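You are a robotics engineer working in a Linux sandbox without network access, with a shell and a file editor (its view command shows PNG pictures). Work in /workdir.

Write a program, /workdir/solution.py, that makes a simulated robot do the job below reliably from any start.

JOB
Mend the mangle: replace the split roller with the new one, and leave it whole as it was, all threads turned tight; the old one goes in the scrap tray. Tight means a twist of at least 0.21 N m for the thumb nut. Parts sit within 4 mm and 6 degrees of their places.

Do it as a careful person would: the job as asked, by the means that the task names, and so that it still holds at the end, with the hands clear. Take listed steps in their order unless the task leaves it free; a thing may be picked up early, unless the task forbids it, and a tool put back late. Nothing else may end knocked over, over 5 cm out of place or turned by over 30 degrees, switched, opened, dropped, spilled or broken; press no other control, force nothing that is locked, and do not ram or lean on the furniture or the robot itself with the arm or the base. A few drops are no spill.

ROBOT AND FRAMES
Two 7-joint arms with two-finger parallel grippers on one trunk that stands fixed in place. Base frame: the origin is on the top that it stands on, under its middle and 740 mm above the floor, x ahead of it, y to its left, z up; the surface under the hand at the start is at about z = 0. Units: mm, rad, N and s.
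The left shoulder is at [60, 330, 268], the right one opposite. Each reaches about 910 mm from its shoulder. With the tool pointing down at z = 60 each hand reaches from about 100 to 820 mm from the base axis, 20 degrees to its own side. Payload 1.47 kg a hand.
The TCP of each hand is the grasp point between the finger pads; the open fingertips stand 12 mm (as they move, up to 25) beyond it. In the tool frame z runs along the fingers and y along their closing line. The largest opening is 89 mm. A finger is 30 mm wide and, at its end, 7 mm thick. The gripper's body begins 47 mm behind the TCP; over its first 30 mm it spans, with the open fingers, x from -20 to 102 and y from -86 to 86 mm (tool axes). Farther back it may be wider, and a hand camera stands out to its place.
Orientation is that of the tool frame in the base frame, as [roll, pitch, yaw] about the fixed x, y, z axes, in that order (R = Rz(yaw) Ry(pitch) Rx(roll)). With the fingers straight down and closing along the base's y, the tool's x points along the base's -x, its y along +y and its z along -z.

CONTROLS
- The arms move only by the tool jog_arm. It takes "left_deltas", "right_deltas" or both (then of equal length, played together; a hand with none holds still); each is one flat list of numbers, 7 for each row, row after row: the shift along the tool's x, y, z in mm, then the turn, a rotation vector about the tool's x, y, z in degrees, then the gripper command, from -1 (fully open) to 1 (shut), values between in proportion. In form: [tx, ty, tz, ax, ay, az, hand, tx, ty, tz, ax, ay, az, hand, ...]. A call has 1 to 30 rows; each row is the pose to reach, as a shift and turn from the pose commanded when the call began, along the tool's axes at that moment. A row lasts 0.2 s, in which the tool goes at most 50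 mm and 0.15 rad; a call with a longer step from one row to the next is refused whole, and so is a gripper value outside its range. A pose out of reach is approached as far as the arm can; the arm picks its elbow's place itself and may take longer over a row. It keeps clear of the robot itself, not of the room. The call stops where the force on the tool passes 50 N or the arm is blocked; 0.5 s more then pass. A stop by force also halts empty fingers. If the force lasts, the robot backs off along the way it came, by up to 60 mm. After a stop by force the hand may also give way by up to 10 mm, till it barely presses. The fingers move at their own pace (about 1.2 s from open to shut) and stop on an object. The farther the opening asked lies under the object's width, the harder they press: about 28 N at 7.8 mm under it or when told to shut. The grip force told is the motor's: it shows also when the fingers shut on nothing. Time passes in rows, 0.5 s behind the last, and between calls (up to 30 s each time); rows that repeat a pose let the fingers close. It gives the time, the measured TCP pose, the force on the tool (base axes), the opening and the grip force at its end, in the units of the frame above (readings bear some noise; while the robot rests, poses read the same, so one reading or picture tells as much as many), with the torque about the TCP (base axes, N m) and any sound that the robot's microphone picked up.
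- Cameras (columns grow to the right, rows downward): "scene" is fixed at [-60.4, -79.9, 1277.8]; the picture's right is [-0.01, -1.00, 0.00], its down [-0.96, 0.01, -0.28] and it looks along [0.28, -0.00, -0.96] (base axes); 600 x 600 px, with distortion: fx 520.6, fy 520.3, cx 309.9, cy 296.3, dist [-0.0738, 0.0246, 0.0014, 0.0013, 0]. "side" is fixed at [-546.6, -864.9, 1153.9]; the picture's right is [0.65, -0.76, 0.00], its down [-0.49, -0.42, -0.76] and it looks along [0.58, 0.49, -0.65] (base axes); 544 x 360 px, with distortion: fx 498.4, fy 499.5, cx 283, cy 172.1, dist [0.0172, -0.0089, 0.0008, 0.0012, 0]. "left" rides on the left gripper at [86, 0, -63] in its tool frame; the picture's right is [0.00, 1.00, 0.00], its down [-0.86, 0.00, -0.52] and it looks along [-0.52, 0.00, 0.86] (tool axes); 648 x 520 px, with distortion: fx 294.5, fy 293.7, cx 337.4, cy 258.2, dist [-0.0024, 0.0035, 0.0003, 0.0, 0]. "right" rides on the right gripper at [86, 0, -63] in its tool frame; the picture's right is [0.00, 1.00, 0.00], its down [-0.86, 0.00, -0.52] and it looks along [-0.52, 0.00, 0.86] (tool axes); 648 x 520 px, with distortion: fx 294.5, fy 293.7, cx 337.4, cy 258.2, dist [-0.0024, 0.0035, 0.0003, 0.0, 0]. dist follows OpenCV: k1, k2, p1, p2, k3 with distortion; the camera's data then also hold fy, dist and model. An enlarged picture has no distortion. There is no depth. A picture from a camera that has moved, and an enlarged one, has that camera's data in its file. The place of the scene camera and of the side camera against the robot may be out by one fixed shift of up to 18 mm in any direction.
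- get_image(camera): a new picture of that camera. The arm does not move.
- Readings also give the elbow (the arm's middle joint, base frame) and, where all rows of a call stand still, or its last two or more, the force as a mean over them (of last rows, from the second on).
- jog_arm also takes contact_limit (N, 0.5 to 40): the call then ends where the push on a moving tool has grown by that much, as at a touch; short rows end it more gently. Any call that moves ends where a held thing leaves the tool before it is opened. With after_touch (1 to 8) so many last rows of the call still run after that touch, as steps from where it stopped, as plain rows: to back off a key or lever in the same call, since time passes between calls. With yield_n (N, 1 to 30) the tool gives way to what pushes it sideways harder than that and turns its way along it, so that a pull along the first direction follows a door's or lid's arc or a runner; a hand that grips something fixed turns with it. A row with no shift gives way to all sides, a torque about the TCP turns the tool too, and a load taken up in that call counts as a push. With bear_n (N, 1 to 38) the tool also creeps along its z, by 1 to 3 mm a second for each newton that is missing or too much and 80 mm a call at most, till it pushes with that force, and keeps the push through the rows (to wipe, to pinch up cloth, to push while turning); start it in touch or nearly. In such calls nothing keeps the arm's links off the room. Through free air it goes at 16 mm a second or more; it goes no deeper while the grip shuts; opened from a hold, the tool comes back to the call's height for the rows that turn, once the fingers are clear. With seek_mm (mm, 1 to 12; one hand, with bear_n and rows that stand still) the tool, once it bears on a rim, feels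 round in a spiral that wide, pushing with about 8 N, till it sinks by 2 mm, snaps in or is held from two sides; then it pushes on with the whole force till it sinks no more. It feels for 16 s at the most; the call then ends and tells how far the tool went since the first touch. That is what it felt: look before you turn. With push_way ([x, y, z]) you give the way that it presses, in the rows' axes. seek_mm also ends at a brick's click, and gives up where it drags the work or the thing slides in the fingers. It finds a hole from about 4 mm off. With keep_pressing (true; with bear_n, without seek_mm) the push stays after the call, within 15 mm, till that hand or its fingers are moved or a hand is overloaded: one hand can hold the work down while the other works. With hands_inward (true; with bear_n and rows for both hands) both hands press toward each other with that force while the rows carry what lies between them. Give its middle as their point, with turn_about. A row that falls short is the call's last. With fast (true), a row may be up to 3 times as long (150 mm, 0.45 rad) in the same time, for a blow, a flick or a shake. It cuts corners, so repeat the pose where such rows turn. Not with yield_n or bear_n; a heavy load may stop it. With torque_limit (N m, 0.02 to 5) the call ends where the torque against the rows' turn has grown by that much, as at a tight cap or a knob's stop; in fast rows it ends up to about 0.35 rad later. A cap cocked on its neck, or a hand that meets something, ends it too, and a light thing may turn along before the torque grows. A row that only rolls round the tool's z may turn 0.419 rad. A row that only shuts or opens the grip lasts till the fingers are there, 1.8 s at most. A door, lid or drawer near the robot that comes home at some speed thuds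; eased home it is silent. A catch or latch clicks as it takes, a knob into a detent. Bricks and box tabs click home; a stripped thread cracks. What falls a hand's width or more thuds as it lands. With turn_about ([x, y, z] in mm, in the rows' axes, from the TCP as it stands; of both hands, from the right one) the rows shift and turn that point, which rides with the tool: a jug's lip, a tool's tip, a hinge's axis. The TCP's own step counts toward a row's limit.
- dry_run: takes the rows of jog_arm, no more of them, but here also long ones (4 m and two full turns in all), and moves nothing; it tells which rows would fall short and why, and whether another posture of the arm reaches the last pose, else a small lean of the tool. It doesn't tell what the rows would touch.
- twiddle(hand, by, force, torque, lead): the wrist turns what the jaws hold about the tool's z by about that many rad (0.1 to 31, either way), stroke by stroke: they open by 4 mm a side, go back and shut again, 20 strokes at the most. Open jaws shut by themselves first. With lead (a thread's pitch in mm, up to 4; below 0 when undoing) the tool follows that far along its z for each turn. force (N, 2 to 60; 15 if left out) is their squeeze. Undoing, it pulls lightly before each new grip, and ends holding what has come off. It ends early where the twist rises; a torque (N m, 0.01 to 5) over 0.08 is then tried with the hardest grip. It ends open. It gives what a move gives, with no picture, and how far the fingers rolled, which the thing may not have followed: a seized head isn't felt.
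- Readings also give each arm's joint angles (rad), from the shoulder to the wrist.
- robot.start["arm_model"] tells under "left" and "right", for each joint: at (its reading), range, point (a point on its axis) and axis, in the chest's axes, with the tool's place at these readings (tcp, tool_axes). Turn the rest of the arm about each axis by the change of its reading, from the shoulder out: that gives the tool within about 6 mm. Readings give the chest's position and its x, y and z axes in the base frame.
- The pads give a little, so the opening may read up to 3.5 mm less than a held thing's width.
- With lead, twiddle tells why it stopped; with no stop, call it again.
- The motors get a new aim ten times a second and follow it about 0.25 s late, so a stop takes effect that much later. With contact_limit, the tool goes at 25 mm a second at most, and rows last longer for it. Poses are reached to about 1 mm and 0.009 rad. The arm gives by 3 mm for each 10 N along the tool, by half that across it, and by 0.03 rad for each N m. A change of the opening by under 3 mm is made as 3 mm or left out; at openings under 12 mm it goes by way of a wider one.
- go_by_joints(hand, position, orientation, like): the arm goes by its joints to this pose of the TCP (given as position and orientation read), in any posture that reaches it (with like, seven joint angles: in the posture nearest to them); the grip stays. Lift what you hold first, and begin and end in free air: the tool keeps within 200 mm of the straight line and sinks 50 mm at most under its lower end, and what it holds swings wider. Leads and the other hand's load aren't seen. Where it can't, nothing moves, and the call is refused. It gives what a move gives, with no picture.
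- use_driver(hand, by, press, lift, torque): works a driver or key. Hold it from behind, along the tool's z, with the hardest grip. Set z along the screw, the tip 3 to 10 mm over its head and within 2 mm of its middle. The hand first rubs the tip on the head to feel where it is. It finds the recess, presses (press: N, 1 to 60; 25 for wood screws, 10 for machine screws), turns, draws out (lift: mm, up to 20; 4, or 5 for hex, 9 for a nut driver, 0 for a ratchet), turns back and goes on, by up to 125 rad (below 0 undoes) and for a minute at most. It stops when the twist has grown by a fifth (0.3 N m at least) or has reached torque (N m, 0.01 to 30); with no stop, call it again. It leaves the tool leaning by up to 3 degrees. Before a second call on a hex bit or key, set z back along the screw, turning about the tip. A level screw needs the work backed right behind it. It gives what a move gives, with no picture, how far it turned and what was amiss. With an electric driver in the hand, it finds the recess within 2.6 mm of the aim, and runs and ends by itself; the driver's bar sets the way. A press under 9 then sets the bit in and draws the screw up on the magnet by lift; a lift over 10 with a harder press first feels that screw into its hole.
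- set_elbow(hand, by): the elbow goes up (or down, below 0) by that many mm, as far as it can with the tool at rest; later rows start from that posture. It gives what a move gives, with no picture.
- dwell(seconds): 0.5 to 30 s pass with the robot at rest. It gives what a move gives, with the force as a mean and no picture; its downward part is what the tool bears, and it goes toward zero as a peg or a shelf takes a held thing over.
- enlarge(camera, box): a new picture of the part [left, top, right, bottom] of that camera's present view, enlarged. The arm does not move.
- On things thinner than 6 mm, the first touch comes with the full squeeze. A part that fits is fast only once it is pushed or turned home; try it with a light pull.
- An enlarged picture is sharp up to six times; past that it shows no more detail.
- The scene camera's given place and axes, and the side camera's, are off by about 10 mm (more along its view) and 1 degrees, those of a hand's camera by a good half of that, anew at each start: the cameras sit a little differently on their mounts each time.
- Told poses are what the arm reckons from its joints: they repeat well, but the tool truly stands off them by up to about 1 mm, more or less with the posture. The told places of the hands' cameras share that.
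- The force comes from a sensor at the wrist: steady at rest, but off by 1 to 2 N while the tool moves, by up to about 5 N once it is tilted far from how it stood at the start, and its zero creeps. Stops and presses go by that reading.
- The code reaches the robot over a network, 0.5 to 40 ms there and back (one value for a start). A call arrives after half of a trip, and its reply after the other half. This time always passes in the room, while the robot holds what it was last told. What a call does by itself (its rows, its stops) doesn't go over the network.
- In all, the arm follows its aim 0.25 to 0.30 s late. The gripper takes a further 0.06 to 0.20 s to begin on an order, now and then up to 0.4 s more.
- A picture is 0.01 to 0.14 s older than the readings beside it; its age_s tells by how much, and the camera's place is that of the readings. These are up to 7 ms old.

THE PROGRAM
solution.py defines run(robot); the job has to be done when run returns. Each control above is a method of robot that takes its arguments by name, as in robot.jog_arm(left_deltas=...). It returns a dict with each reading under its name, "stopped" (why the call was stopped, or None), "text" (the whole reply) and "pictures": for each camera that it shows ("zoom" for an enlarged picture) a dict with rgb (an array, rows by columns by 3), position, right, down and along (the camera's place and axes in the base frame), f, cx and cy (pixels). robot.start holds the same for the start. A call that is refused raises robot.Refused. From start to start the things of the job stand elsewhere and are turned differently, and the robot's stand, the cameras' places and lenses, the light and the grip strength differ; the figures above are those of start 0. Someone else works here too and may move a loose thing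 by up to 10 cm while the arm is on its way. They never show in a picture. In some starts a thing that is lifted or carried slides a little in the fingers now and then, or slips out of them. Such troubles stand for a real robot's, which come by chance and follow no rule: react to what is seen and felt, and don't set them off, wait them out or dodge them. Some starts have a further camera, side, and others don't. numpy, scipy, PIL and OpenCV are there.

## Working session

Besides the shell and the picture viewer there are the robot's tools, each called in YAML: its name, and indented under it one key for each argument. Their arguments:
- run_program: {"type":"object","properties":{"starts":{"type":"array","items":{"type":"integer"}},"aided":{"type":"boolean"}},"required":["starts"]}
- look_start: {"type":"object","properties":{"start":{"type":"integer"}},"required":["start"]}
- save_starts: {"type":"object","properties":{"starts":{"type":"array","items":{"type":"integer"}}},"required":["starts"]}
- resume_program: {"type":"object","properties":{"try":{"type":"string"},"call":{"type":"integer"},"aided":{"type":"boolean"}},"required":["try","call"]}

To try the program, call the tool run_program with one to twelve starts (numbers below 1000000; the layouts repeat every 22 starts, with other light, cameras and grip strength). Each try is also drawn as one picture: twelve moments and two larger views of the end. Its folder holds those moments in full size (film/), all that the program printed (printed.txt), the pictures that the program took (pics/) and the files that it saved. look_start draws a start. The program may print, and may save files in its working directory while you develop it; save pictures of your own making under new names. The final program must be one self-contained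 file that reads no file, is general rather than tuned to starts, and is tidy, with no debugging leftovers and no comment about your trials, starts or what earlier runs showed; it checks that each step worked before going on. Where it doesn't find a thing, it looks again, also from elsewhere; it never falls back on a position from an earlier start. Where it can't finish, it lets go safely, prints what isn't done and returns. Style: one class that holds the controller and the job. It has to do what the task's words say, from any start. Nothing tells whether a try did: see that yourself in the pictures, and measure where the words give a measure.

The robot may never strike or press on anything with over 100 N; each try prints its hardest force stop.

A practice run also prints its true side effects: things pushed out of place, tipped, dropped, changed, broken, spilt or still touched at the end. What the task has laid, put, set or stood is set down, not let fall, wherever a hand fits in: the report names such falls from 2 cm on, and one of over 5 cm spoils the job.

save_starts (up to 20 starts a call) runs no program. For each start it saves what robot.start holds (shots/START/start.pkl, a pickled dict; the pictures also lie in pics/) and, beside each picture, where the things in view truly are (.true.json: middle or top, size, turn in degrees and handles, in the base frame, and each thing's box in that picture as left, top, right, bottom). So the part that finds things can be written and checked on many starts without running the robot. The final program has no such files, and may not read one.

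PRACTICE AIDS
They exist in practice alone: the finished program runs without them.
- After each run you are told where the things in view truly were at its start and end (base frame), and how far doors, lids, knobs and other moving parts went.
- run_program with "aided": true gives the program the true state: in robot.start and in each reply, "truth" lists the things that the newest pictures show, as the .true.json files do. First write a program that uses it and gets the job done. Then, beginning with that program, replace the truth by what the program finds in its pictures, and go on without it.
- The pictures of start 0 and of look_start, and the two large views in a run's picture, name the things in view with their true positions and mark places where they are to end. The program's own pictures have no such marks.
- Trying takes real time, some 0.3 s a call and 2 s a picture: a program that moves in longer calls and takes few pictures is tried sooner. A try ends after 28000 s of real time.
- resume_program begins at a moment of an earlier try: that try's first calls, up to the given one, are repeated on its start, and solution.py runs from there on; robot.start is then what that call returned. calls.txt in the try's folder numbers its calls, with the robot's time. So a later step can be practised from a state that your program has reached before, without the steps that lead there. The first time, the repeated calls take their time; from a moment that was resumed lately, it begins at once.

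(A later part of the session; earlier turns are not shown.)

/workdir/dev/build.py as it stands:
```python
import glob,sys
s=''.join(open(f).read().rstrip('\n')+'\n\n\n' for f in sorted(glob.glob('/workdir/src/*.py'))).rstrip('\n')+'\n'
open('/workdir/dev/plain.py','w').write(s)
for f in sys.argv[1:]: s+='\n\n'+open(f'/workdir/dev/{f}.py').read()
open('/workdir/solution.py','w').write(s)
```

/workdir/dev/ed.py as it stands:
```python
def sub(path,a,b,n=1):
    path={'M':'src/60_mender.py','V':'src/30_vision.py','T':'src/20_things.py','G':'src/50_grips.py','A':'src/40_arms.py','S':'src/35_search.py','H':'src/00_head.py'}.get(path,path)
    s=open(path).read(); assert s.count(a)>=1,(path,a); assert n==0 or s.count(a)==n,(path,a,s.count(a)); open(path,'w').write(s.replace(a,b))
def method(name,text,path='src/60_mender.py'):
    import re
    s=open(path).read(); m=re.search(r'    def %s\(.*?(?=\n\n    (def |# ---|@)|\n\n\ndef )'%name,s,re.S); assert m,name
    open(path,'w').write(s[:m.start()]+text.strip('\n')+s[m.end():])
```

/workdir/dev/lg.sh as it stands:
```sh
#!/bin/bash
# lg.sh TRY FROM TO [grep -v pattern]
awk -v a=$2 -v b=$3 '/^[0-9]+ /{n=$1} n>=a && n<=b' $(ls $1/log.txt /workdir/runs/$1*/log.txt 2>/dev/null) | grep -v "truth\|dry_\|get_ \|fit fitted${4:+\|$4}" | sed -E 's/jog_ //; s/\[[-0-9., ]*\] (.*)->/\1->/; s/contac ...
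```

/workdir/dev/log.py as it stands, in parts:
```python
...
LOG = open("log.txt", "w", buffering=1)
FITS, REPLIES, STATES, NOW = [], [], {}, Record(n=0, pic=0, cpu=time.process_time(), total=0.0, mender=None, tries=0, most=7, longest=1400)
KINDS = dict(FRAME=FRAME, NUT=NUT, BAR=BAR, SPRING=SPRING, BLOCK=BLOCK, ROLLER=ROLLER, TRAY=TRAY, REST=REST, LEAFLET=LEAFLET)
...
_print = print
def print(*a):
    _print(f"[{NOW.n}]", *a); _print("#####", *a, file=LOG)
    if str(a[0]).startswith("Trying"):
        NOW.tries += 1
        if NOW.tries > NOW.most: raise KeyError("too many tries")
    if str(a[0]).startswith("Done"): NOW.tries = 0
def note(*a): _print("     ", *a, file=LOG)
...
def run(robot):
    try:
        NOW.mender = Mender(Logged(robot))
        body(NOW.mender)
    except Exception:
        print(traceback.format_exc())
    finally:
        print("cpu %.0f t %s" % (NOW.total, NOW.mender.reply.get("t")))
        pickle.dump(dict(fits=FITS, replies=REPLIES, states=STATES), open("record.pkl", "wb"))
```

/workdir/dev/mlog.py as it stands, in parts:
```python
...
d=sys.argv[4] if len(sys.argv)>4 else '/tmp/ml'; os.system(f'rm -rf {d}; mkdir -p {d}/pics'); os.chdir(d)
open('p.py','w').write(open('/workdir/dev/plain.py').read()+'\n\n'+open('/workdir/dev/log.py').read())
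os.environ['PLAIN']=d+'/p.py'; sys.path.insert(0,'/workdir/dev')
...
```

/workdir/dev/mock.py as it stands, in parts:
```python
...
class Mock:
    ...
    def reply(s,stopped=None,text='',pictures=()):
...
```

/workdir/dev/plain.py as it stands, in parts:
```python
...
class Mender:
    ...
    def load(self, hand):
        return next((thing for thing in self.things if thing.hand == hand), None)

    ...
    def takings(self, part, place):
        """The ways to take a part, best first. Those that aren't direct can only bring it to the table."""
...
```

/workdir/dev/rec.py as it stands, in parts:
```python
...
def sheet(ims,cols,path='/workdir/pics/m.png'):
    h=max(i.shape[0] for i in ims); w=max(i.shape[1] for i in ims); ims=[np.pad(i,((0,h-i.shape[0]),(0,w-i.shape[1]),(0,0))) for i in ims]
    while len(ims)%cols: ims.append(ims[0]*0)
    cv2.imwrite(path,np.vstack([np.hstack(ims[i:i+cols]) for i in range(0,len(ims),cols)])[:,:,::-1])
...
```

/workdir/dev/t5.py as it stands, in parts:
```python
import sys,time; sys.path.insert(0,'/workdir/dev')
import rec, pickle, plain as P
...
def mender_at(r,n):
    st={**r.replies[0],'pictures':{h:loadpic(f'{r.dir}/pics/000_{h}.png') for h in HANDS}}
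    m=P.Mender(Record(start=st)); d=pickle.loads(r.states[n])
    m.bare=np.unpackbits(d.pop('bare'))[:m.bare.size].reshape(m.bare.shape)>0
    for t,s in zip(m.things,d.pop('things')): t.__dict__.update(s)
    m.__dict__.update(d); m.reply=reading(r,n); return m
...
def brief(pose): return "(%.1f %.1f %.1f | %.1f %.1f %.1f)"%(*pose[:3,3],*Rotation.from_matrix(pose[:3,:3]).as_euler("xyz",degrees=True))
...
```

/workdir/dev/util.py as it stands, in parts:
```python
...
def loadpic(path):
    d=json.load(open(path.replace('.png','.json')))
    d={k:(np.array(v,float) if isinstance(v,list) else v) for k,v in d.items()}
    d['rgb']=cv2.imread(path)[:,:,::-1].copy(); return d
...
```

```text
truly, at the end (base frame, mm): mangle frame middle [180.0, 107.0, 117.0], turned -103.0 degrees; crank roller middle [173.0, 76.0, 64.0], turned -103.0 degrees; new roller middle [300.0, -300.0, 34.0], turned 0.0 degrees; bearing block middle [435.0, 290.0, 20.0], turned -92.0 degrees; bearing block middle [152.0, -11.0, 160.0], turned -103.0 degrees; leaf spring middle [401.0, 59.0, 11.0], turned -73.0 degrees; top bar middle [472.0, 132.0, 8.0], turned -73.0 degrees; thumb nut middle [97.0, 241.0, 9.0], turned 123.0 degrees; thumb nut middle [352.0, -36.0, 9.0], turned 154.0 degrees; split roller middle [180.0, 107.0, 129.0], turned -103.0 degrees; scrap top [317.0, 445.0, 4.0], turned -97.0 degrees
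[51] Trying again: the first thumb nut has slipped out of the fingers.
[60] Done: take off the first thumb nut.
[90] Done: take off the second thumb nut.
[107] Done: take off the top bar.
[123] Done: take off the leaf spring.
[135] FORCED SLIP first bearing block [543.8, 323.8, 115.7] 0.0
[135] Trying again: the first bearing block has slipped out of the fingers.
[178] Trying again: the first bearing block isn't to be seen.
[226] Trying again: the first bearing block isn't to be seen.
[266] Trying again: the first bearing block isn't to be seen.
[305] Trying again: the first bearing block isn't to be seen.
[352] Trying again: the first bearing block isn't to be seen.
[352] Traceback (most recent call last):
  File "solution.py", line 1738, in bring
    self.recover(part)
    ~~~~~~~~~~~~^^^^^^
  File "solution.py", line 1720, in recover
    self.seek(part, [])
    ~~~~~~~~~^^^^^^^^^^
  File "solution.py", line 1262, in seek
    raise RuntimeError(f"the {thing.name} isn't to be seen")
RuntimeError: the first bearing block isn't to be seen

During handling of the above exception, another exception occurred:

Traceback (most recent call last):
  File "solution.py", line 1882, in run
    body(NOW.mender)
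    ~~~~^^^^^^^^^^^^
  File "solution.py", line 1878, in body
    def body(m): m.mend()
                 ~~~~~~^^
  File "solution.py", line 1762, in mend
    self.bring(*steps[0][:2])
    ~~~~~~~~~~^^^^^^^^^^^^^^^
  File "solution.py", line 1751, in bring
    print(f"Trying again: {snag}.")
    ~~~~~^^^^^^^^^^^^^^^^^^^^^^^^^^
  File "solution.py", line 1801, in print
    if NOW.tries > NOW.most: raise KeyError("too many tries")
                             ^^^^^^^^^^^^^^^^^^^^^^^^^^^^^^^^
KeyError: 'too many tries'

[352] cpu 161 t 724.8

start 128: the program ran to its end; ended at 349 s after 207 calls; force stops 0; side effects: none; picture: runs/022_start128/film.png
truly, at the start (base frame, mm): mangle frame middle [187.0, -99.0, 117.0], turned -81.0 degrees; crank roller middle [192.0, -129.0, 64.0], turned -81.0 degrees; new roller middle [235.0, -461.0, 29.0], turned -94.0 degrees; bearing block middle [168.0, 20.0, 160.0], turned 99.0 degrees; bearing block middle [206.0, -217.0, 160.0], turned -81.0 degrees; leaf spring middle [187.0, -99.0, 190.0], turned -81.0 degrees; top bar middle [187.0, -99.0, 210.0], turned -81.0 degrees; thumb nut middle [147.0, 17.0, 227.0], turned -81.0 degrees; thumb nut middle [226.0, -214.0, 227.0], turned -81.0 degrees; split roller middle [187.0, -99.0, 129.0], turned -81.0 degrees; scrap top [312.0, 268.0, 4.0], turned -112.0 degrees
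truly, at the end (base frame, mm): mangle frame middle [187.0, -99.0, 117.0], turned -81.0 degrees; crank roller middle [192.0, -129.0, 64.0], turned -81.0 degrees; new roller middle [235.0, -461.0, 29.0], turned -94.0 degrees; bearing block middle [390.0, 160.0, 15.0], turned -135.0 degrees; bearing block middle [206.0, -217.0, 160.0], turned -81.0 degrees; leaf spring middle [158.0, -660.0, 11.0], turned 159.0 degrees; top bar middle [521.0, -59.0, 8.0], turned -81.0 degrees; thumb nut middle [378.0, 12.0, 9.0], turned -148.0 degrees; thumb nut middle [400.0, -180.0, 9.0], turned -47.0 degrees; split roller middle [187.0, -99.0, 129.0], turned -81.0 degrees; scrap top [315.0, 272.0, 4.0], turned -110.0 degrees; scrap tray middle [315.0, 272.0, 15.0], turned -110.0 degrees
[70] Done: take off the first thumb nut.
[97] Done: take off the second thumb nut.
[113] Done: take off the top bar.
[129] Done: take off the leaf spring.
[140] FORCED SLIP first bearing block [280.0, 85.3, 211.9] 0.0
[140] Trying again: the first bearing block has slipped out of the fingers.
[158] Trying again: no hand gets to the first bearing block.
[170] Trying again: no hand gets to the first bearing block.
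[182] Trying again: no hand gets to the first bearing block.
[194] Trying again: no hand gets to the first bearing block.
[206] Trying again: no hand gets to the first bearing block.
[206] Traceback (most recent call last):
  File "solution.py", line 1742, in bring
    chances = 2 * self.take(part, place)
                  ~~~~~~~~~^^^^^^^^^^^^^
  File "solution.py", line 1459, in take
    taking, tool = self.approach(part, place)
                   ~~~~~~~~~~~~~^^^^^^^^^^^^^
  File "solution.py", line 1448, in approach
    raise RuntimeError(f"no hand gets to the {part.name}")
RuntimeError: no hand gets to the first bearing block

During handling of the above exception, another exception occurred:

Traceback (most recent call last):
  File "solution.py", line 1882, in run
    body(NOW.mender)
    ~~~~^^^^^^^^^^^^
  File "solution.py", line 1878, in body
    def body(m): m.mend()
                 ~~~~~~^^
  File "solution.py", line 1762, in mend
    self.bring(*steps[0][:2])
    ~~~~~~~~~~^^^^^^^^^^^^^^^
  File "solution.py", line 1751, in bring
    print(f"Trying again: {snag}.")
    ~~~~~^^^^^^^^^^^^^^^^^^^^^^^^^^
  File "solution.py", line 1801, in print
    if NOW.tries > NOW.most: raise KeyError("too many tries")
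                             ^^^^^^^^^^^^^^^^^^^^^^^^^^^^^^^^
KeyError: 'too many tries'

[206] cpu 59 t 349.3

start 129: the program ran to its end; ended at 745 s after 491 calls; force stops 0; side effects: none; picture: runs/022_start129/film.png
truly, at the start (base frame, mm): mangle frame middle [192.0, -105.0, 117.0], turned -71.0 degrees; crank roller middle [202.0, -135.0, 64.0], turned -71.0 degrees; new roller middle [300.0, -500.0, 34.0], turned 0.0 degrees; bearing block middle [154.0, 9.0, 160.0], turned 109.0 degrees; bearing block middle [231.0, -219.0, 160.0], turned -71.0 degrees; top bar middle [192.0, -105.0, 210.0], turned -71.0 degrees; thumb nut middle [134.0, 2.0, 227.0], turned -71.0 degrees; thumb nut middle [250.0, -213.0, 227.0], turned -71.0 degrees; split roller middle [192.0, -105.0, 129.0], turned -71.0 degrees; scrap top [310.0, 217.0, 4.0], turned -101.0 degrees
truly, at the end (base frame, mm): mangle frame middle [192.0, -105.0, 117.0], turned -72.0 degrees; crank roller middle [202.0, -135.0, 64.0], turned -72.0 degrees; new roller middle [193.0, -105.0, 129.0], turned 109.0 degrees; bearing block middle [155.0, 9.0, 160.0], turned 109.0 degrees; bearing block middle [231.0, -220.0, 160.0], turned -71.0 degrees; leaf spring middle [192.0, -105.0, 190.0], turned -71.0 degrees; top bar middle [270.0, -46.0, 17.0], turned -70.0 degrees; thumb nut middle [353.0, 60.0, 9.0], turned -64.0 degrees; thumb nut middle [425.0, -180.0, 9.0], turned -53.0 degrees; split roller middle [311.0, 216.0, 26.0], turned -11.0 degrees; scrap top [310.0, 217.0, 4.0], turned -101.0 degrees
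[423.5, -180.6, 41.0] 0.0
[99] Trying again: the second thumb nut has slipped out of the fingers.
[105] Done: take off the second thumb nut.
[118] FORCED SLIP top bar [509.5, -53.4, 39.9] 0.0
[118] Trying again: the top bar has slipped out of the fingers.
[124] Done: take off the top bar.
[140] Done: take off the leaf spring.
[149] FORCED SLIP first bearing block [154.1, 8.3, 309.8] 0.0
[149] Trying again: the first bearing block has slipped out of the fingers.
[171] Done: take off the first bearing block.
[187] Done: take off the second bearing block.
[204] Done: scrap the split roller.
[226] Done: put in the new roller.
[246] Done: put back the second bearing block.
[266] Done: put back the first bearing block.
[284] Done: put back the leaf spring.
[293] FORCED SLIP top bar [506.8, -53.5, 87.3] 0.0
[293] Trying again: the top bar has slipped out of the fingers.
[310] FORCED SLIP top bar [242.4, -17.9, 280.7] 0.0
[310] Trying again: the top bar has slipped out of the fingers.
[347] Trying again: the top bar isn't to be seen.
[389] Trying again: the top bar isn't to be seen.
[431] Trying again: the top bar isn't to be seen.
[485] Trying again: the top bar isn't to be seen.
[485] Traceback (most recent call last):
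  File "solution.py", line 1742, in bring
    chances = 2 * self.take(part, place)
                  ~~~~~~~~~^^^^^^^^^^^^^
  File "solution.py", line 1459, in take
    taking, tool = self.approach(part, place)
                   ~~~~~~~~~~~~~^^^^^^^^^^^^^
  File "solution.py", line 1440, in approach
    self.seek(self.frame if part.seated else part, [])
    ~~~~~~~~~^^^^^^^^^^^^^^^^^^^^^^^^^^^^^^^^^^^^^^^^^
  File "solution.py", line 1262, in seek
    raise RuntimeError(f"the {thing.name} isn't to be seen")
RuntimeError: the top bar isn't to be seen

During handling of the above exception, another exception occurred:

Traceback (most recent call last):
  File "solution.py", line 1882, in run
    body(NOW.mender)
    ~~~~^^^^^^^^^^^^
  File "solution.py", line 1878, in body
    def body(m): m.mend()
                 ~~~~~~^^
  File "solution.py", line 1762, in mend
    self.bring(*steps[0][:2])
    ~~~~~~~~~~^^^^^^^^^^^^^^^
  File "solution.py", line 1751, in bring
    print(f"Trying again: {snag}.")
    ~~~~~^^^^^^^^^^^^^^^^^^^^^^^^^^
  File "solution.py", line 1801, in print
    if NOW.tries > NOW.most: raise KeyError("too many tries")
                             ^^^^^^^^^^^^^^^^^^^^^^^^^^^^^^^^
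KeyError: 'too many tries'

[485] cpu 38 t 744.6

start 130: the program ran to its end; ended at 431 s after 275 calls; force stops 0; side effects: none; picture: runs/022_start130/film.png
truly, at the start (base frame, mm): mangle frame middle [185.0, 13.0, 117.0], turned -98.0 degrees; crank roller middle [181.0, -18.0, 64.0], turned -98.0 degrees; new roller middle [300.0, -400.0, 34.0], turned 0.0 degrees; bearing block middle [201.0, 132.0, 160.0], turned 82.0 degrees; bearing block middle [169.0, -106.0, 160.0], turned -98.0 degrees; top bar middle [185.0, 13.0, 210.0], turned -98.0 degrees; thumb nut middle [180.0, 135.0, 227.0], turned -98.0 degrees; thumb nut middle [190.0, -109.0, 227.0], turned -98.0 degrees; split roller middle [185.0, 13.0, 129.0], turned -98.0 degrees; scrap top [312.0, 276.0, 4.0], turned -100.0 degrees
truly, at the end (base frame, mm): mangle frame middle [185.0, 13.0, 117.0], turned -98.0 degrees; crank roller middle [181.0, -18.0, 64.0], turned -98.0 degrees; new roller middle [300.0, -400.0, 34.0], turned 0.0 degrees; bearing block middle [201.0, 132.0, 160.0], turned 82.0 degrees; bearing block middle [169.0, -106.0, 160.0], turned -98.0 degrees; leaf spring middle [185.0, 13.0, 190.0], turned -98.0 degrees; top bar middle [185.0, 13.0, 210.0], turned -98.0 degrees; thumb nut middle [224.0, 116.0, 227.0], turned -28.0 degrees; thumb nut middle [190.0, -109.0, 227.0], turned -98.0 degrees; split roller middle [185.0, 13.0, 129.0], turned -98.0 degrees; scrap top [312.0, 276.0, 4.0], turned -100.0 degrees
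[50] FORCED SLIP first thumb nut [341.6, 100.4, 204.1] 0.0
[50] Trying again: the first thumb nut has slipped out of the fingers.
[99] Trying again: the first thumb nut isn't to be seen.
[142] Trying again: the first thumb nut isn't to be seen.
[186] Trying again: the first thumb nut isn't to be seen.
[231] Trying again: the first thumb nut isn't to be seen.
[274] Trying again: the first thumb nut isn't to be seen.
[274] Traceback (most recent call last):
  File "solution.py", line 1738, in bring
    self.recover(part)
    ~~~~~~~~~~~~^^^^^^
  File "solution.py", line 1720, in recover
    self.seek(part, [])
    ~~~~~~~~~^^^^^^^^^^
  File "solution.py", line 1262, in seek
    raise RuntimeError(f"the {thing.name} isn't to be seen")
RuntimeError: the first thumb nut isn't to be seen

During handling of the above exception, another exception occurred:

Traceback (most recent call last):
  File "solution.py", line 1882, in run
    body(NOW.mender)
    ~~~~^^^^^^^^^^^^
  File "solution.py", line 1878, in body
    def body(m): m.mend()
                 ~~~~~~^^
  File "solution.py", line 1762, in mend
    self.bring(*steps[0][:2])
    ~~~~~~~~~~^^^^^^^^^^^^^^^
  File "solution.py", line 1751, in bring
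    print(f"Trying again: {snag}.")
    ~~~~~^^^^^^^^^^^^^^^^^^^^^^^^^^
  File "solution.py", line 1801, in print
    if NOW.tries > NOW.most: raise KeyError("too many tries")
                             ^^^^^^^^^^^^^^^^^^^^^^^^^^^^^^^^
KeyError: 'too many tries'

[274] cpu 51 t 430.7

start 131: the program ran to its end; ended at 127 s after 52 calls; force stops 0; side effects: mg nut0 is still touched; picture: runs/022_start131/film.png
truly, at the start (base frame, mm): mangle frame middle [175.0, 18.0, 117.0], turned -84.0 degrees; crank roller middle [178.0, -13.0, 64.0], turned -84.0 degrees; new roller middle [300.0, -300.0, 34.0], turned 0.0 degrees; bearing block middle [163.0, 138.0, 160.0], turned 96.0 degrees; bearing block middle [187.0, -101.0, 160.0], turned -84.0 degrees; leaf spring middle [175.0, 18.0, 190.0], turned -84.0 degrees; top bar middle [175.0, 18.0, 210.0], turned -84.0 degrees; thumb nut middle [142.0, 135.0, 227.0], turned -84.0 degrees; thumb nut middle [208.0, -99.0, 227.0], turned -84.0 degrees; split roller middle [175.0, 18.0, 129.0], turned -84.0 degrees; scrap top [294.0, 456.0, 4.0], turned -97.0 degrees
truly, at the end (base frame, mm): mangle frame middle [175.0, 18.0, 117.0], turned -84.0 degrees; crank roller middle [178.0, -13.0, 64.0], turned -84.0 degrees; new roller middle [300.0, -300.0, 34.0], turned 0.0 degrees; bearing block middle [163.0, 138.0, 160.0], turned 96.0 degrees; bearing block middle [187.0, -101.0, 160.0], turned -84.0 degrees; leaf spring middle [175.0, 18.0, 190.0], turned -84.0 degrees; top bar middle [175.0, 18.0, 210.0], turned -84.0 degrees; thumb nut middle [376.0, 132.0, 69.0], turned -7.0 degrees; thumb nut middle [208.0, -99.0, 227.0], turned -84.0 degrees; split roller middle [175.0, 18.0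, 129.0], turned -84.0 degrees; scrap top [294.0, 456.0, 4.0], turned -97.0 degrees; blue shorts middle [391.0, 197.0, -166.0], its own corners (two of the hem, then the upper outer ends) [[433.0, 167.0, -194.0], [404.0, 279.0, -193.0], [357.0, 238.0, -191.0], [336.0, 206.0, -194.0]], the middle of its top edge [282.0, 222.0, -175.0], 24% lying open; scrap tray middle [294.0, 456.0, 15.0], turned -97.0 degrees; yellow t-shirt middle [381.0, -181.0, -160.0], its own corners (two of the hem, then the upper outer ends) [[462.0, -185.0, -193.0], [386.0, -203.0, -194.0], [365.0, -82.0, -194.0], [441.0, -253.0, -192.0]], the middle of its top edge [289.0, -128.0, -193.0], 17% lying open; roller rest middle [300.0, -300.0, 19.0], turned -90.0 degrees; pale swift foot middle [415.0, 60.0, -346.0], turned 90.0 degrees
[52] Traceback (most recent call last):
  File "solution.py", line 1882, in run
    body(NOW.mender)
    ~~~~^^^^^^^^^^^^
  File "solution.py", line 1878, in body
    def body(m): m.mend()
                 ~~~~~~^^
  File "solution.py", line 1762, in mend
    self.bring(*steps[0][:2])
    ~~~~~~~~~~^^^^^^^^^^^^^^^
  File "solution.py", line 1747, in bring
    self.set_down(part, goal)
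    ~~~~~~~~~~~~~^^^^^^^^^^^^
  File "solution.py", line 1540, in set_down
    end, hover = self.carry(part, place)
                 ~~~~~~~~~~^^^^^^^^^^^^^
  File "solution.py", line 1518, in carry
    view = self.look(hand)
  File "solution.py", line 1142, in look
    return self.view(hand, self.robot.get_image(camera=hand))
                           ~~~~~~~~~~~~~~~~~~~~^^^^^^^^^^^^^
  File "solution.py", line 1842, in call
    if name == "get_image" and "truth" in r: note("truth", [(t["name"][-6:], *t.get("centre", t.get("top")), t["yaw"]) for t in r["truth"] if t["name"][-5:] not in ("scrap",) and "crank" not in t["name"]])
                                                                                                             ~^^^^^^^
KeyError: 'yaw'

[52] cpu 6 t 127.0

start 132: the program ran to its end; ended at 1076 s after 695 calls; force stops 0; side effects: mg nut1 on the floor; picture: runs/022_start132/film.png
truly, at the start (base frame, mm): mangle frame middle [151.0, 40.0, 117.0], turned -86.0 degrees; crank roller middle [153.0, 9.0, 64.0], turned -86.0 degrees; new roller middle [300.0, -400.0, 34.0], turned 0.0 degrees; bearing block middle [143.0, 159.0, 160.0], turned 94.0 degrees; bearing block middle [158.0, -80.0, 160.0], turned -86.0 degrees; top bar middle [151.0, 40.0, 210.0], turned -86.0 degrees; thumb nut middle [122.0, 158.0, 227.0], turned -86.0 degrees; thumb nut middle [179.0, -79.0, 227.0], turned -86.0 degrees; split roller middle [151.0, 40.0, 129.0], turned -86.0 degrees; scrap top [345.0, 371.0, 4.0], turned -96.0 degrees
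truly, at the end (base frame, mm): mangle frame middle [151.0, 40.0, 117.0], turned -86.0 degrees; crank roller middle [152.0, 9.0, 64.0], turned -86.0 degrees; new roller middle [151.0, 39.0, 129.0], turned 94.0 degrees; bearing block middle [142.0, 160.0, 161.0], turned 94.0 degrees; bearing block middle [158.0, -81.0, 161.0], turned -86.0 degrees; top bar middle [150.0, 38.0, 210.0], turned -86.0 degrees; thumb nut middle [179.0, -79.0, 227.0], turned -37.0 degrees; thumb nut middle [908.0, 513.0, -725.0], turned 94.0 degrees; split roller middle [345.0, 371.0, 26.0], turned -6.0 degrees; scrap top [345.0, 371.0, 4.0], turned -96.0 degrees
the second thumb nut isn't to be seen.
[149] Done: take off the second thumb nut.
[165] Done: take off the top bar.
[181] Done: take off the leaf spring.
[197] Done: take off the first bearing block.
[213] Done: take off the second bearing block.
[230] Done: scrap the split roller.
[244] FORCED SLIP new roller [353.3, -312.4, 167.3] 0.0
[244] Trying again: the new roller has slipped out of the fingers.
[268] Done: put in the new roller.
[294] Done: put back the second bearing block.
[318] Done: put back the first bearing block.
[325] Trying again: the leaf spring isn't between the fingers.
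[349] Done: put back the leaf spring.
[367] Done: put back the top bar.
[407] Done: put back the second thumb nut.
[450] Trying again: the first thumb nut isn't to be seen.
[496] Trying again: the first thumb nut isn't to be seen.
[545] Trying again: the first thumb nut isn't to be seen.
[594] Trying again: the first thumb nut isn't to be seen.
[643] Trying again: the first thumb nut isn't to be seen.
[693] Trying again: the first thumb nut isn't to be seen.
[693] Traceback (most recent call last):
  File "solution.py", line 1742, in bring
    chances = 2 * self.take(part, place)
                  ~~~~~~~~~^^^^^^^^^^^^^
  File "solution.py", line 1459, in take
    taking, tool = self.approach(part, place)
                   ~~~~~~~~~~~~~^^^^^^^^^^^^^
  File "solution.py", line 1443, in approach
    if self.measure(part, self.look(hand)) and is_near(part.kind, planned, part.pose, 15, 0.2):
       ~~~~~~~~~~~~^^^^^^^^^^^^^^^^^^^^^^^
  File "solution.py", line 1300, in measure
    self.seek(whole, [])
    ~~~~~~~~~^^^^^^^^^^^
  File "solution.py", line 1262, in seek
    raise RuntimeError(f"the {thing.name} isn't to be seen")
RuntimeError: the first thumb nut isn't to be seen

During handling of the above exception, another exception occurred:

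Traceback (most recent call last):
  File "solution.py", line 1882, in run
    body(NOW.mender)
    ~~~~^^^^^^^^^^^^
  File "solution.py", line 1878, in body
    def body(m): m.mend()
                 ~~~~~~^^
  File "solution.py", line 1762, in mend
    self.bring(*steps[0][:2])
    ~~~~~~~~~~^^^^^^^^^^^^^^^
  File "solution.py", line 1751, in bring
    print(f"Trying again: {snag}.")
    ~~~~~^^^^^^^^^^^^^^^^^^^^^^^^^^
  File "solution.py", line 1801, in print
    if NOW.tries > NOW.most: raise KeyError("too many tries")
                             ^^^^^^^^^^^^^^^^^^^^^^^^^^^^^^^^
KeyError: 'too many tries'

[693] cpu 94 t 1075.8

start 133: the program ran to its end; ended at 296 s after 186 calls; force stops 0; side effects: none; picture: runs/022_start133/film.png
truly, at the start (base frame, mm): mangle frame middle [237.0, 245.0, 117.0], turned -83.0 degrees; crank roller middle [241.0, 215.0, 64.0], turned -83.0 degrees; new roller middle [273.0, -229.0, 30.0], turned -72.0 degrees; bearing block middle [222.0, 364.0, 160.0], turned 97.0 degrees; bearing block middle [253.0, 126.0, 160.0], turned -83.0 degrees; leaf spring middle [237.0, 245.0, 190.0], turned -83.0 degrees; top bar middle [237.0, 245.0, 210.0], turned -83.0 degrees; thumb nut middle [201.0, 362.0, 227.0], turned -83.0 degrees; thumb nut middle [273.0, 129.0, 227.0], turned -83.0 degrees; split roller middle [237.0, 245.0, 129.0], turned -83.0 degrees; scrap top [370.0, 516.0, 4.0], turned -97.0 degrees; scrap tray middle [370.0, 516.0, 15.0], turned -97.0 degrees
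truly, at the end (base frame, mm): mangle frame middle [237.0, 245.0, 117.0], turned -83.0 degrees; crank roller middle [241.0, 215.0, 64.0], turned -83.0 degrees; new roller middle [273.0, -229.0, 30.0], turned -72.0 degrees; bearing block middle [222.0, 364.0, 160.0], turned 97.0 degrees; bearing block middle [253.0, 126.0, 160.0], turned -83.0 degrees; leaf spring middle [418.0, 142.0, 8.0], turned -100.0 degrees; top bar middle [569.0, 227.0, 8.0], turned -83.0 degrees; thumb nut middle [424.0, 348.0, 9.0], turned -43.0 degrees; thumb nut middle [448.0, 155.0, 9.0], turned -2.0 degrees; split roller middle [237.0, 245.0, 129.0], turned -83.0 degrees; scrap top [370.0, 516.0, 4.0], turned -97.0 degrees; roller rest middle [350.0, -250.0, 19.0], turned -90.0 degrees
[66] Done: take off the first thumb nut.
[92] Done: take off the second thumb nut.
[109] Done: take off the top bar.
[120] Trying again: the leaf spring has slipped out of the fingers.
[138] Trying again: no hand gets to the leaf spring.
[150] Trying again: no hand gets to the leaf spring.
[162] Trying again: no hand gets to the leaf spring.
[174] Trying again: no hand gets to the leaf spring.
[186] Trying again: no hand gets to the leaf spring.
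[186] Traceback (most recent call last):
  File "solution.py", line 1742, in bring
    chances = 2 * self.take(part, place)
                  ~~~~~~~~~^^^^^^^^^^^^^
  File "solution.py", line 1459, in take
    taking, tool = self.approach(part, place)
                   ~~~~~~~~~~~~~^^^^^^^^^^^^^
  File "solution.py", line 1448, in approach
    raise RuntimeError(f"no hand gets to the {part.name}")
RuntimeError: no hand gets to the leaf spring

During handling of the above exception, another exception occurred:

Traceback (most recent call last):
  File "solution.py", line 1882, in run
    body(NOW.mender)
    ~~~~^^^^^^^^^^^^
  File "solution.py", line 1878, in body
    def body(m): m.mend()
                 ~~~~~~^^
  File "solution.py", line 1762, in mend
    self.bring(*steps[0][:2])
    ~~~~~~~~~~^^^^^^^^^^^^^^^
  File "solution.py", line 1751, in bring
    print(f"Trying again: {snag}.")
    ~~~~~^^^^^^^^^^^^^^^^^^^^^^^^^^
  File "solution.py", line 1801, in print
    if NOW.tries > NOW.most: raise KeyError("too many tries")
                             ^^^^^^^^^^^^^^^^^^^^^^^^^^^^^^^^
KeyError: 'too many tries'

[186] cpu 20 t 295.8

start 134: the program ran to its end; ended at 116 s after 50 calls; force stops 0; side effects: mg nut0 is still touched; picture: runs/022_start134/film.png
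truly, at the start (base frame, mm): mangle frame middle [227.0, 246.0, 117.0], turned -100.0 degrees; crank roller middle [221.0, 215.0, 64.0], turned -100.0 degrees; new roller middle [350.0, -250.0, 34.0], turned 0.0 degrees; bearing block middle [248.0, 364.0, 160.0], turned 80.0 degrees; bearing block middle [206.0, 127.0, 160.0], turned -100.0 degrees; leaf spring middle [227.0, 246.0, 190.0], turned -100.0 degrees; top bar middle [227.0, 246.0, 210.0], turned -100.0 degrees; thumb nut middle [227.0, 367.0, 227.0], turned -100.0 degrees; thumb nut middle [227.0, 124.0, 227.0], turned -100.0 degrees; split roller middle [227.0, 246.0, 129.0], turned -100.0 degrees; scrap top [365.0, 474.0, 4.0], turned -91.0 degrees; scrap tray middle [365.0, 474.0, 15.0], turned -91.0 degrees
truly, at the end (base frame, mm): mangle frame middle [227.0, 246.0, 117.0], turned -100.0 degrees; crank roller middle [221.0, 215.0, 64.0], turned -100.0 degrees; new roller middle [350.0, -250.0, 34.0], turned 0.0 degrees; bearing block middle [248.0, 364.0, 160.0], turned 80.0 degrees; bearing block middle [206.0, 127.0, 160.0], turned -100.0 degrees; leaf spring middle [227.0, 246.0, 190.0], turned -100.0 degrees; top bar middle [227.0, 246.0, 210.0], turned -100.0 degrees; thumb nut middle [448.0, 323.0, 70.0], turned -82.0 degrees; thumb nut middle [227.0, 124.0, 227.0], turned -100.0 degrees; split roller middle [227.0, 246.0, 129.0], turned -100.0 degrees; scrap top [365.0, 474.0, 4.0], turned -91.0 degrees; scrap tray middle [365.0, 474.0, 15.0], turned -91.0 degrees; blue shorts middle [441.0, 247.0, -166.0], its own corners (two of the hem, then the upper outer ends) [[483.0, 217.0, -194.0], [454.0, 329.0, -193.0], [407.0, 288.0, -191.0], [386.0, 256.0, -194.0]], the middle of its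 top edge [332.0, 272.0, -175.0], 24% lying open; peg middle [515.0, 488.0, -181.0], turned 96.0 degrees; cork mat middle [515.0, 530.0, -192.0], turned 90.0 degrees; dryer ball middle [515.0, 564.0, -164.0], turned 180.0 degrees
[50] Traceback (most recent call last):
  File "solution.py", line 1882, in run
    body(NOW.mender)
    ~~~~^^^^^^^^^^^^
  File "solution.py", line 1878, in body
    def body(m): m.mend()
                 ~~~~~~^^
  File "solution.py", line 1762, in mend
    self.bring(*steps[0][:2])
    ~~~~~~~~~~^^^^^^^^^^^^^^^
  File "solution.py", line 1747, in bring
    self.set_down(part, goal)
    ~~~~~~~~~~~~~^^^^^^^^^^^^
  File "solution.py", line 1540, in set_down
    end, hover = self.carry(part, place)
                 ~~~~~~~~~~^^^^^^^^^^^^^
  File "solution.py", line 1518, in carry
    view = self.look(hand)
  File "solution.py", line 1142, in look
    return self.view(hand, self.robot.get_image(camera=hand))
                           ~~~~~~~~~~~~~~~~~~~~^^^^^^^^^^^^^
  File "solution.py", line 1842, in call
    if name == "get_image" and "truth" in r: note("truth", [(t["name"][-6:], *t.get("centre", t.get("top")), t["yaw"]) for t in r["truth"] if t["name"][-5:] not in ("scrap",) and "crank" not in t["name"]])
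                                                                                                             ~^^^^^^^
KeyError: 'yaw'

[50] cpu 6 t 115.9

start 135: the program ran to its end; ended at 413 s after 230 calls; force stops 0; side effects: mg scrap was pushed out of place; mg split is still touched; mg scrap is still touched; picture: runs/022_start135/film.png
truly, at the start (base frame, mm): mangle frame middle [190.0, 4.0, 117.0], turned -98.0 degrees; crank roller middle [185.0, -26.0, 64.0], turned -98.0 degrees; new roller middle [300.0, -300.0, 34.0], turned 0.0 degrees; bearing block middle [207.0, 123.0, 160.0], turned 82.0 degrees; bearing block middle [172.0, -115.0, 160.0], turned -98.0 degrees; leaf spring middle [190.0, 4.0, 190.0], turned -98.0 degrees; top bar middle [190.0, 4.0, 210.0], turned -98.0 degrees; thumb nut middle [186.0, 126.0, 227.0], turned -98.0 degrees; thumb nut middle [193.0, -117.0, 227.0], turned -98.0 degrees; split roller middle [190.0, 4.0, 129.0], turned -98.0 degrees; scrap top [308.0, 413.0, 4.0], turned -71.0 degrees
truly, at the end (base frame, mm): mangle frame middle [190.0, 4.0, 117.0], turned -98.0 degrees; crank roller middle [185.0, -26.0, 64.0], turned -98.0 degrees; new roller middle [300.0, -300.0, 34.0], turned 0.0 degrees; bearing block middle [366.0, 183.0, 21.0], turned -89.0 degrees; bearing block middle [353.0, -133.0, 26.0], turned -98.0 degrees; leaf spring middle [569.0, 445.0, 11.0], turned -98.0 degrees; top bar middle [498.0, 179.0, 8.0], turned -68.0 degrees; thumb nut middle [399.0, 85.0, 9.0], turned -93.0 degrees; thumb nut middle [376.0, -35.0, 9.0], turned -75.0 degrees; split roller middle [253.0, 579.0, 434.0], turned 100.0 degrees; scrap top [183.0, 531.0, 415.0], turned 10.0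 degrees; scrap tray middle [183.0, 531.0, 426.0], turned 10.0 degrees
[56] Done: take off the first thumb nut.
[83] Done: take off the second thumb nut.
[102] Done: take off the top bar.
[118] Done: take off the leaf spring.
[134] Done: take off the first bearing block.
[150] Done: take off the second bearing block.
[163] FORCED SLIP split roller [307.1, 412.9, 121.4] 0.0
[163] Trying again: the split roller has slipped out of the fingers.
[177] Trying again: the fingers missed the split roller.
[188] Trying again: the fingers missed the split roller.
[199] Trying again: the fingers missed the split roller.
[229] Trying again: the left hand finds no way with the split roller.
[229] Trying again: the left hand finds no way with the split roller.
[229] Traceback (most recent call last):
  File "solution.py", line 1747, in bring
    self.set_down(part, goal)
    ~~~~~~~~~~~~~^^^^^^^^^^^^
  File "solution.py", line 1540, in set_down
    end, hover = self.carry(part, place)
                 ~~~~~~~~~~^^^^^^^^^^^^^
  File "solution.py", line 1517, in carry
    raise RuntimeError(f"the {hand} hand finds no way with the {part.name}")
RuntimeError: the left hand finds no way with the split roller

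During handling of the above exception, another exception occurred:

Traceback (most recent call last):
  File "solution.py", line 1882, in run
    body(NOW.mender)
    ~~~~^^^^^^^^^^^^
  File "solution.py", line 1878, in body
    def body(m): m.mend()
                 ~~~~~~^^
  File "solution.py", line 1762, in mend
    self.bring(*steps[0][:2])
    ~~~~~~~~~~^^^^^^^^^^^^^^^
  File "solution.py", line 1751, in bring
    print(f"Trying again: {snag}.")
    ~~~~~^^^^^^^^^^^^^^^^^^^^^^^^^^
  File "solution.py", line 1801, in print
    if NOW.tries > NOW.most: raise KeyError("too many tries")
                             ^^^^^^^^^^^^^^^^^^^^^^^^^^^^^^^^
KeyError: 'too many tries'

[229] cpu 18 t 412.8
```

```bash
cd /workdir; cat > /tmp/e.py <<'EOF'
import sys; sys.path.insert(0,'dev')
from ed import *
sub('dev/log.py','''[(t["name"][-6:], *t.get("centre", t.get("top")), t["yaw"]) for t in r["truth"] if t["name"][-5:] not in ("scrap",) and "crank" not in t["name"]]''','''[(t["name"][-6:], t.get("centre", t.get("top")), t.get("yaw")) for t in r["truth"] if t["name"][-5:] not in ("scrap",) and "crank" not in t["name"]]''')
sub('dev/log.py','''    _print(f"[{NOW.n}]", *a); _print("#####", *a, file=LOG)
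''','''    if not str(a[0]).startswith("Done") and a[0] != NOW.said: _print(f"[{NOW.n}]", str(a[0]).replace("Trying again: the ", "").replace(" out of the fingers", ""), *a[1:])
    NOW.said, NOW.done = a[0], NOW.done + str(a[0]).startswith("Done")
    _print("#####", *a, file=LOG)
''')
sub('dev/log.py','tries=0,','tries=0, said="", done=0,')
sub('dev/log.py','''        print(traceback.format_exc())
    finally:
        print("cpu %.0f t %s" % (NOW.total, NOW.mender.reply.get("t")))''','''        note(traceback.format_exc()); print("ABORT", traceback.format_exc().splitlines()[-1])
    finally:
        print("steps %d/14 cpu %.0f" % (NOW.done, NOW.total))''')
EOF
python3 /tmp/e.py
python3 - <<'EOF'
import sys,warnings; warnings.simplefilter('ignore'); sys.path.insert(0,'/workdir/dev')
from t5 import *
ims=[]
for run,c0,k in (('022_start124',161,1),('022_start125',164,0),('022_start127',135,0),('022_start128',140,1),('022_start129',310,0),('022_start130',50,0),('022_start133',120,0),('022_start135',163,0),('022_start135',163,2)):
    r=load(run); key=sorted(x for x in r.files if x[0]>c0)[k]; im=loadpic(r.files[key])['rgb'][:,:,:3].copy()
    cv2.putText(im,'%s %d'%(run[-3:],key[0]),(3,24),0,0.8,(255,255,0),2); ims.append(im)
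sheet(ims,3)
EOF
```

```text
(no output)
```

View /workdir/pics/m.png

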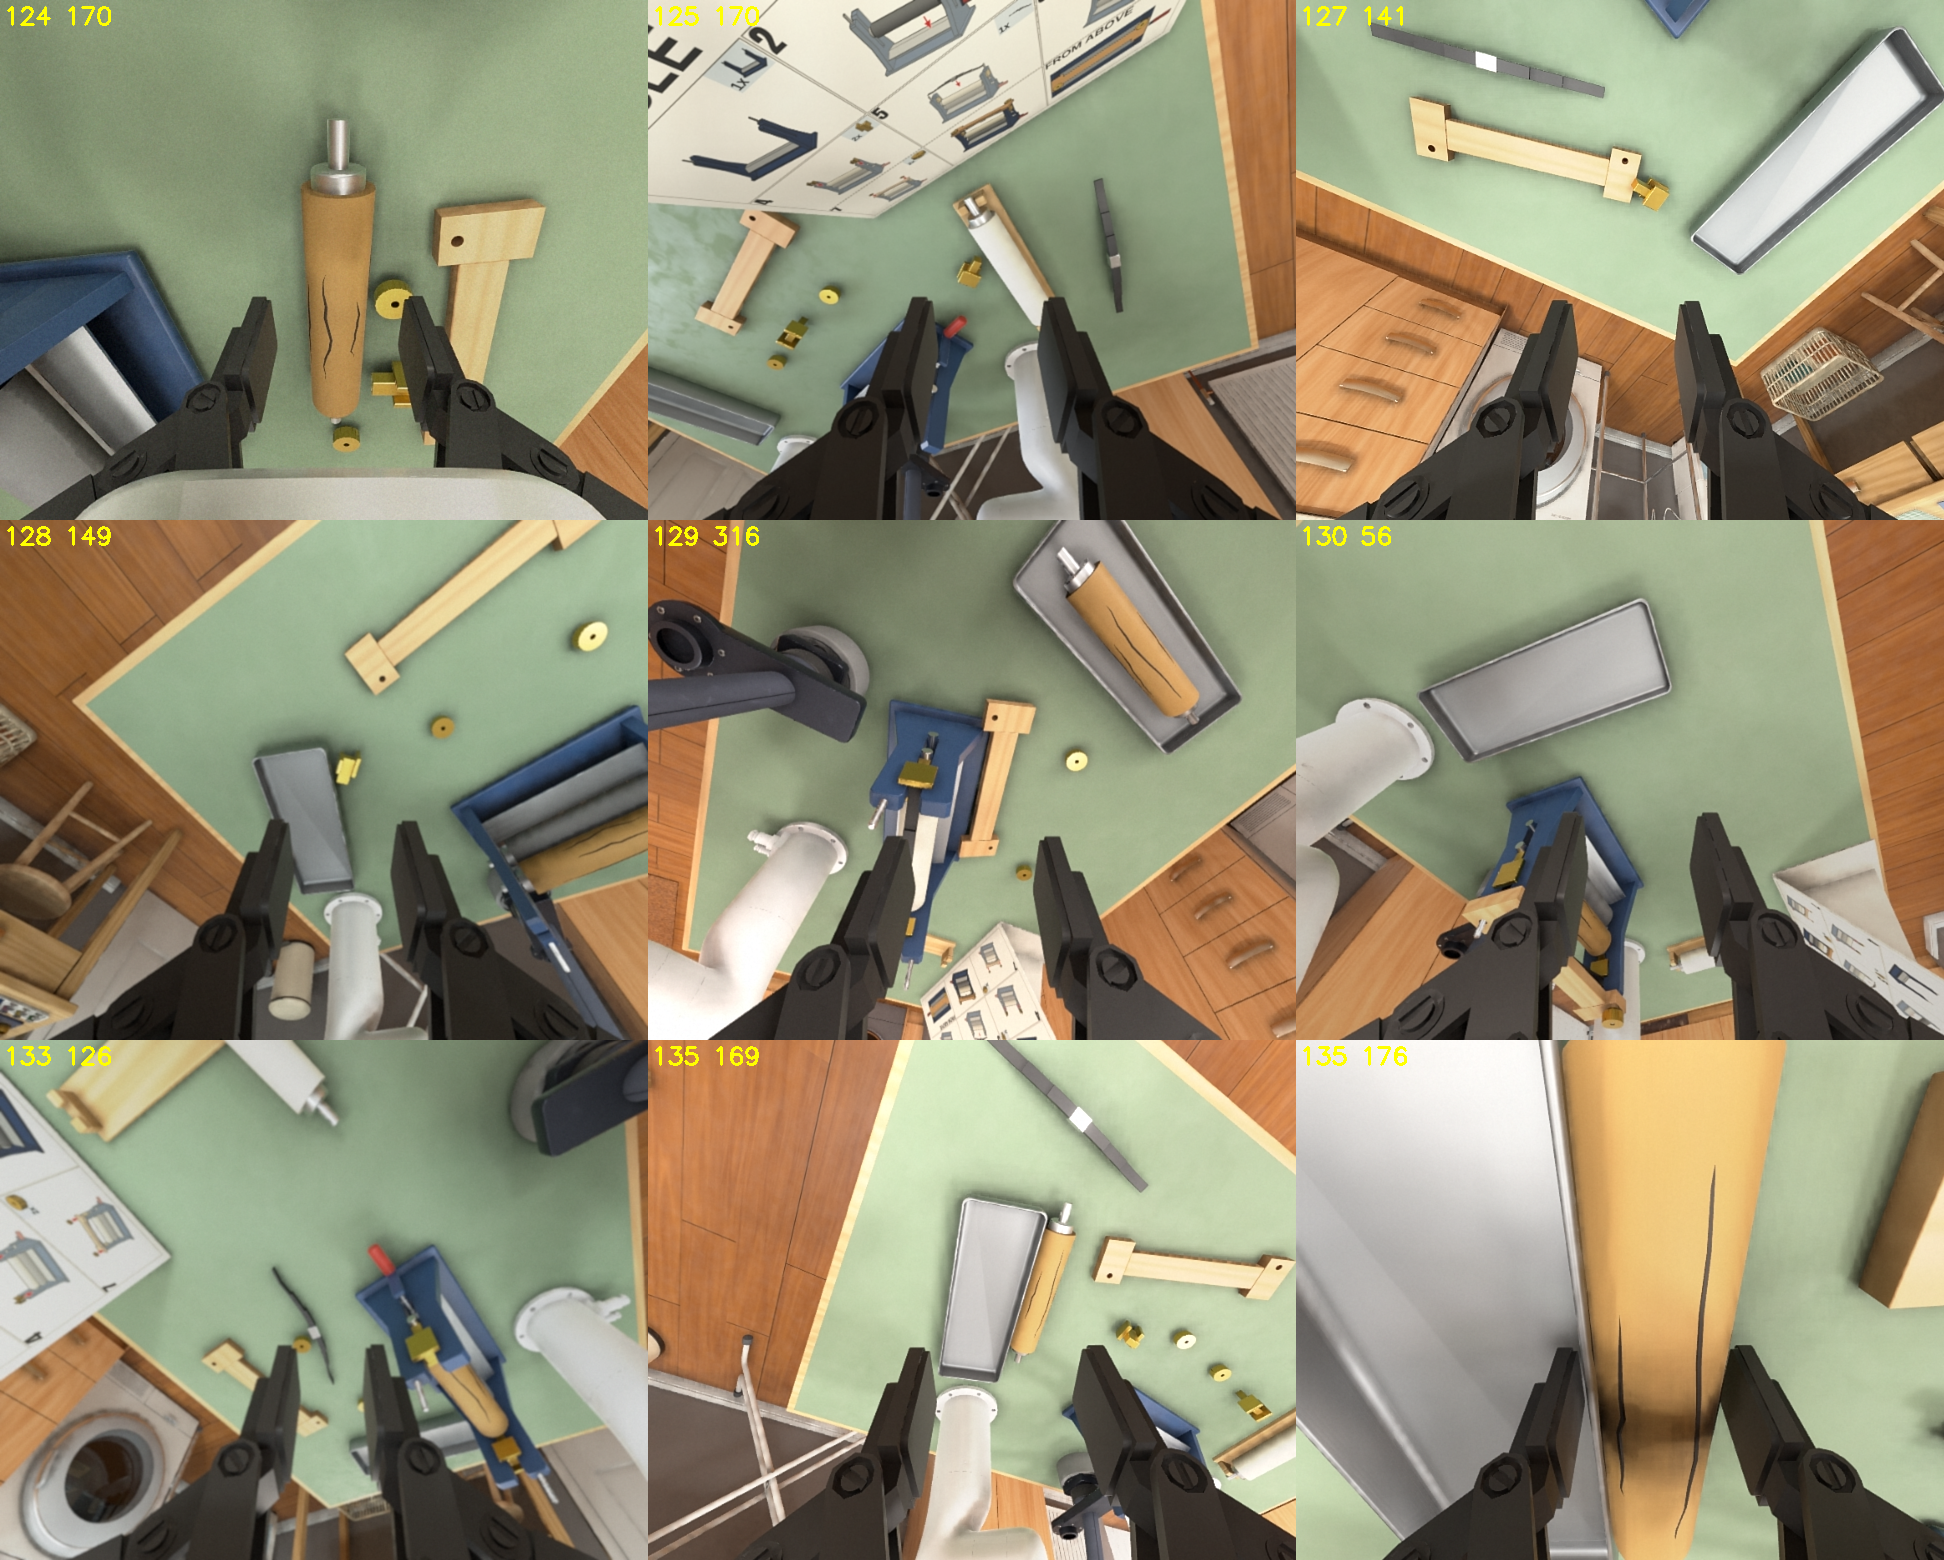

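```bash
cd /workdir; W=200 dev/lg.sh 022_start126 207 226 | head -20; grep -n "dry_" runs/022_start126/log.txt | awk -F'[: ]' '$2>207 && $2<226' | cut -c1-260; grep "find leaflet\|find roller rest\|find new" runs/022_start126/log.txt | head -4 | cut -c1-200; cat > /tmp/t.py <<'EOF'
import sys,warnings; warnings.simplefilter('ignore'); sys.path.insert(0,'/workdir/dev')
from t5 import *
r=load('022_start126')
m=mender_at(r,207)
for t in m.things: print(t.name,brief(t.pose))
for t in m.takings(m.new,m.frame)[:8]: print(t.hand,'%.1f'%t.cost,t.direct,brief(t.chain[2]))
EOF
python3 dev/build.py; python3 /tmp/t.py
```

```text
 find split roller True 150 [207] (141.9 46.6 25.6 | -0.0 -0.1 85.3) was (142.2 45.6 26.0 | 0.0 0.0 85.2) shares [0.9]
##### Done: scrap the split roller.
209 t390 R look_at>go 12r -> [238.8,104.9,430.6] (-0.1 -0.1 150.1) F[-0.1,-0.3,0.0] T[0.04,-0.01,0.01] w56.0 
 find new roller False None [210] was (860.0 57.2 26.5 | -0.0 1.6 87.9) shares [0.5,0.39,0.29]
212 t394 R look_at>go 16r -> [511.3,-276.3,429.5] (-0.0 -0.3 30.0) F[-0.1,0.3,0.1] T[-0.03,-0.01,0.0] w56.0 
 find new roller False None [210,213] was (860.0 57.2 26.5 | -0.0 1.6 87.9) shares [0.51,0.39,0.29]
215 t401 R look_at>go 28r -> [225.2,198.2,430.2] (0.0 0.0 -120.0) F[0.1,0.0,-0.2] T[0.0,0.01,0.01] w56.0 
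 find new roller False None [210,213,216] was (860.0 57.2 26.5 | -0.0 1.6 87.9) shares [0.49,0.39,0.23]
218 t408 R look_at>go 30r -> [360.0,-0.2,429.9] (-0.0 0.0 -0.2) F[0.1,0.3,-0.6] T[-0.05,0.02,0.0] w56.0 
219 t409 R look_at>go 1r -> [360.0,0.1,429.9] (0.0 0.0 0.0) F[0.2,0.1,-0.5] T[-0.01,0.03,0.0] w56.0 
 find new roller False None [213,216,220] was (860.0 57.2 26.5 | -0.0 1.6 87.9) shares [0.49,0.39,0.23]
223 t410 R go>change_posture 1r -> [360.0,0.1,429.9] (0.0 0.0 0.0) F[0.06,0.25,-0.5] T[-0.03,0.01,0.0] w56.0 
224 t413 R go_b go>change_posture -> [535.2,-119.8,430.1] (-0.2 0.0 -150.0) F[0.0,0.1,-0.4] T[-0.02,0.0,0.01] w56.0 
226 t414 R look_at>go 3r -> [568.5,-104.6,429.8] (0.3 0.2 -149.9) F[0.1,0.2,-0.3] T[-0.01,0.02,0.0] w56.0 
306:208 t0 cpu1.3 R dry_ way_to>in_reach 11 rows ok
311:211 t0 R dry_ way_to>in_reach 15 rows ok
316:214 t0 R dry_ way_to>in_reach 14 rows ok
321:217 t0 R dry_ way_to>in_reach 15 rows ok
327:221 t0 R dry_ way_to>in_reach 20 rows ok
328:222 t0 R dry_ way_to>in_reach 1 rows ok
331:225 t0 R dry_ way_to>in_reach 2 rows ok
      find leaflet True None [24, 27, 30] (902.3 313.1 0.0 | 0.0 0.0 -0.4) was None shares [0.94, 0.91, 0.86]
      find new roller True None [24, 27, 30] (860.0 57.2 26.5 | -0.0 1.6 87.9) was None shares [0.84]
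      find roller rest True 200 [24, 27, 30] (857.0 45.9 0.0 | 0.0 0.0 89.6) was (860.0 57.2 0.0 | 0.0 0.0 87.9) shares [0.84, 0.83, 0.61]
      find new roller False None [210]  was (860.0 57.2 26.5 | -0.0 1.6 87.9) shares [0.5, 0.39, 0.29]
mangle (482.1 -112.8 -0.1 | 0.1 0.0 14.6)
scrap tray (142.2 45.6 0.0 | 0.0 0.0 85.2)
roller rest (857.0 45.9 0.0 | 0.0 0.0 89.6)
leaflet (902.3 313.1 0.0 | 0.0 0.0 -0.4)
first thumb nut (466.5 54.0 -0.0 | 0.0 -0.0 0.9)
second thumb nut (352.0 60.0 0.0 | 0.0 0.0 -165.4)
top bar (424.0 204.0 0.0 | 0.0 0.0 -15.4)
leaf spring (448.0 300.0 7.5 | 90.0 0.0 164.7)
first bearing block (592.0 -276.0 0.0 | 0.0 0.0 14.7)
second bearing block (496.0 -300.0 0.0 | 0.0 0.0 134.6)
split roller (141.9 46.6 25.6 | -0.0 -0.1 85.3)
new roller (860.0 57.2 26.5 | -0.0 1.6 87.9)
```

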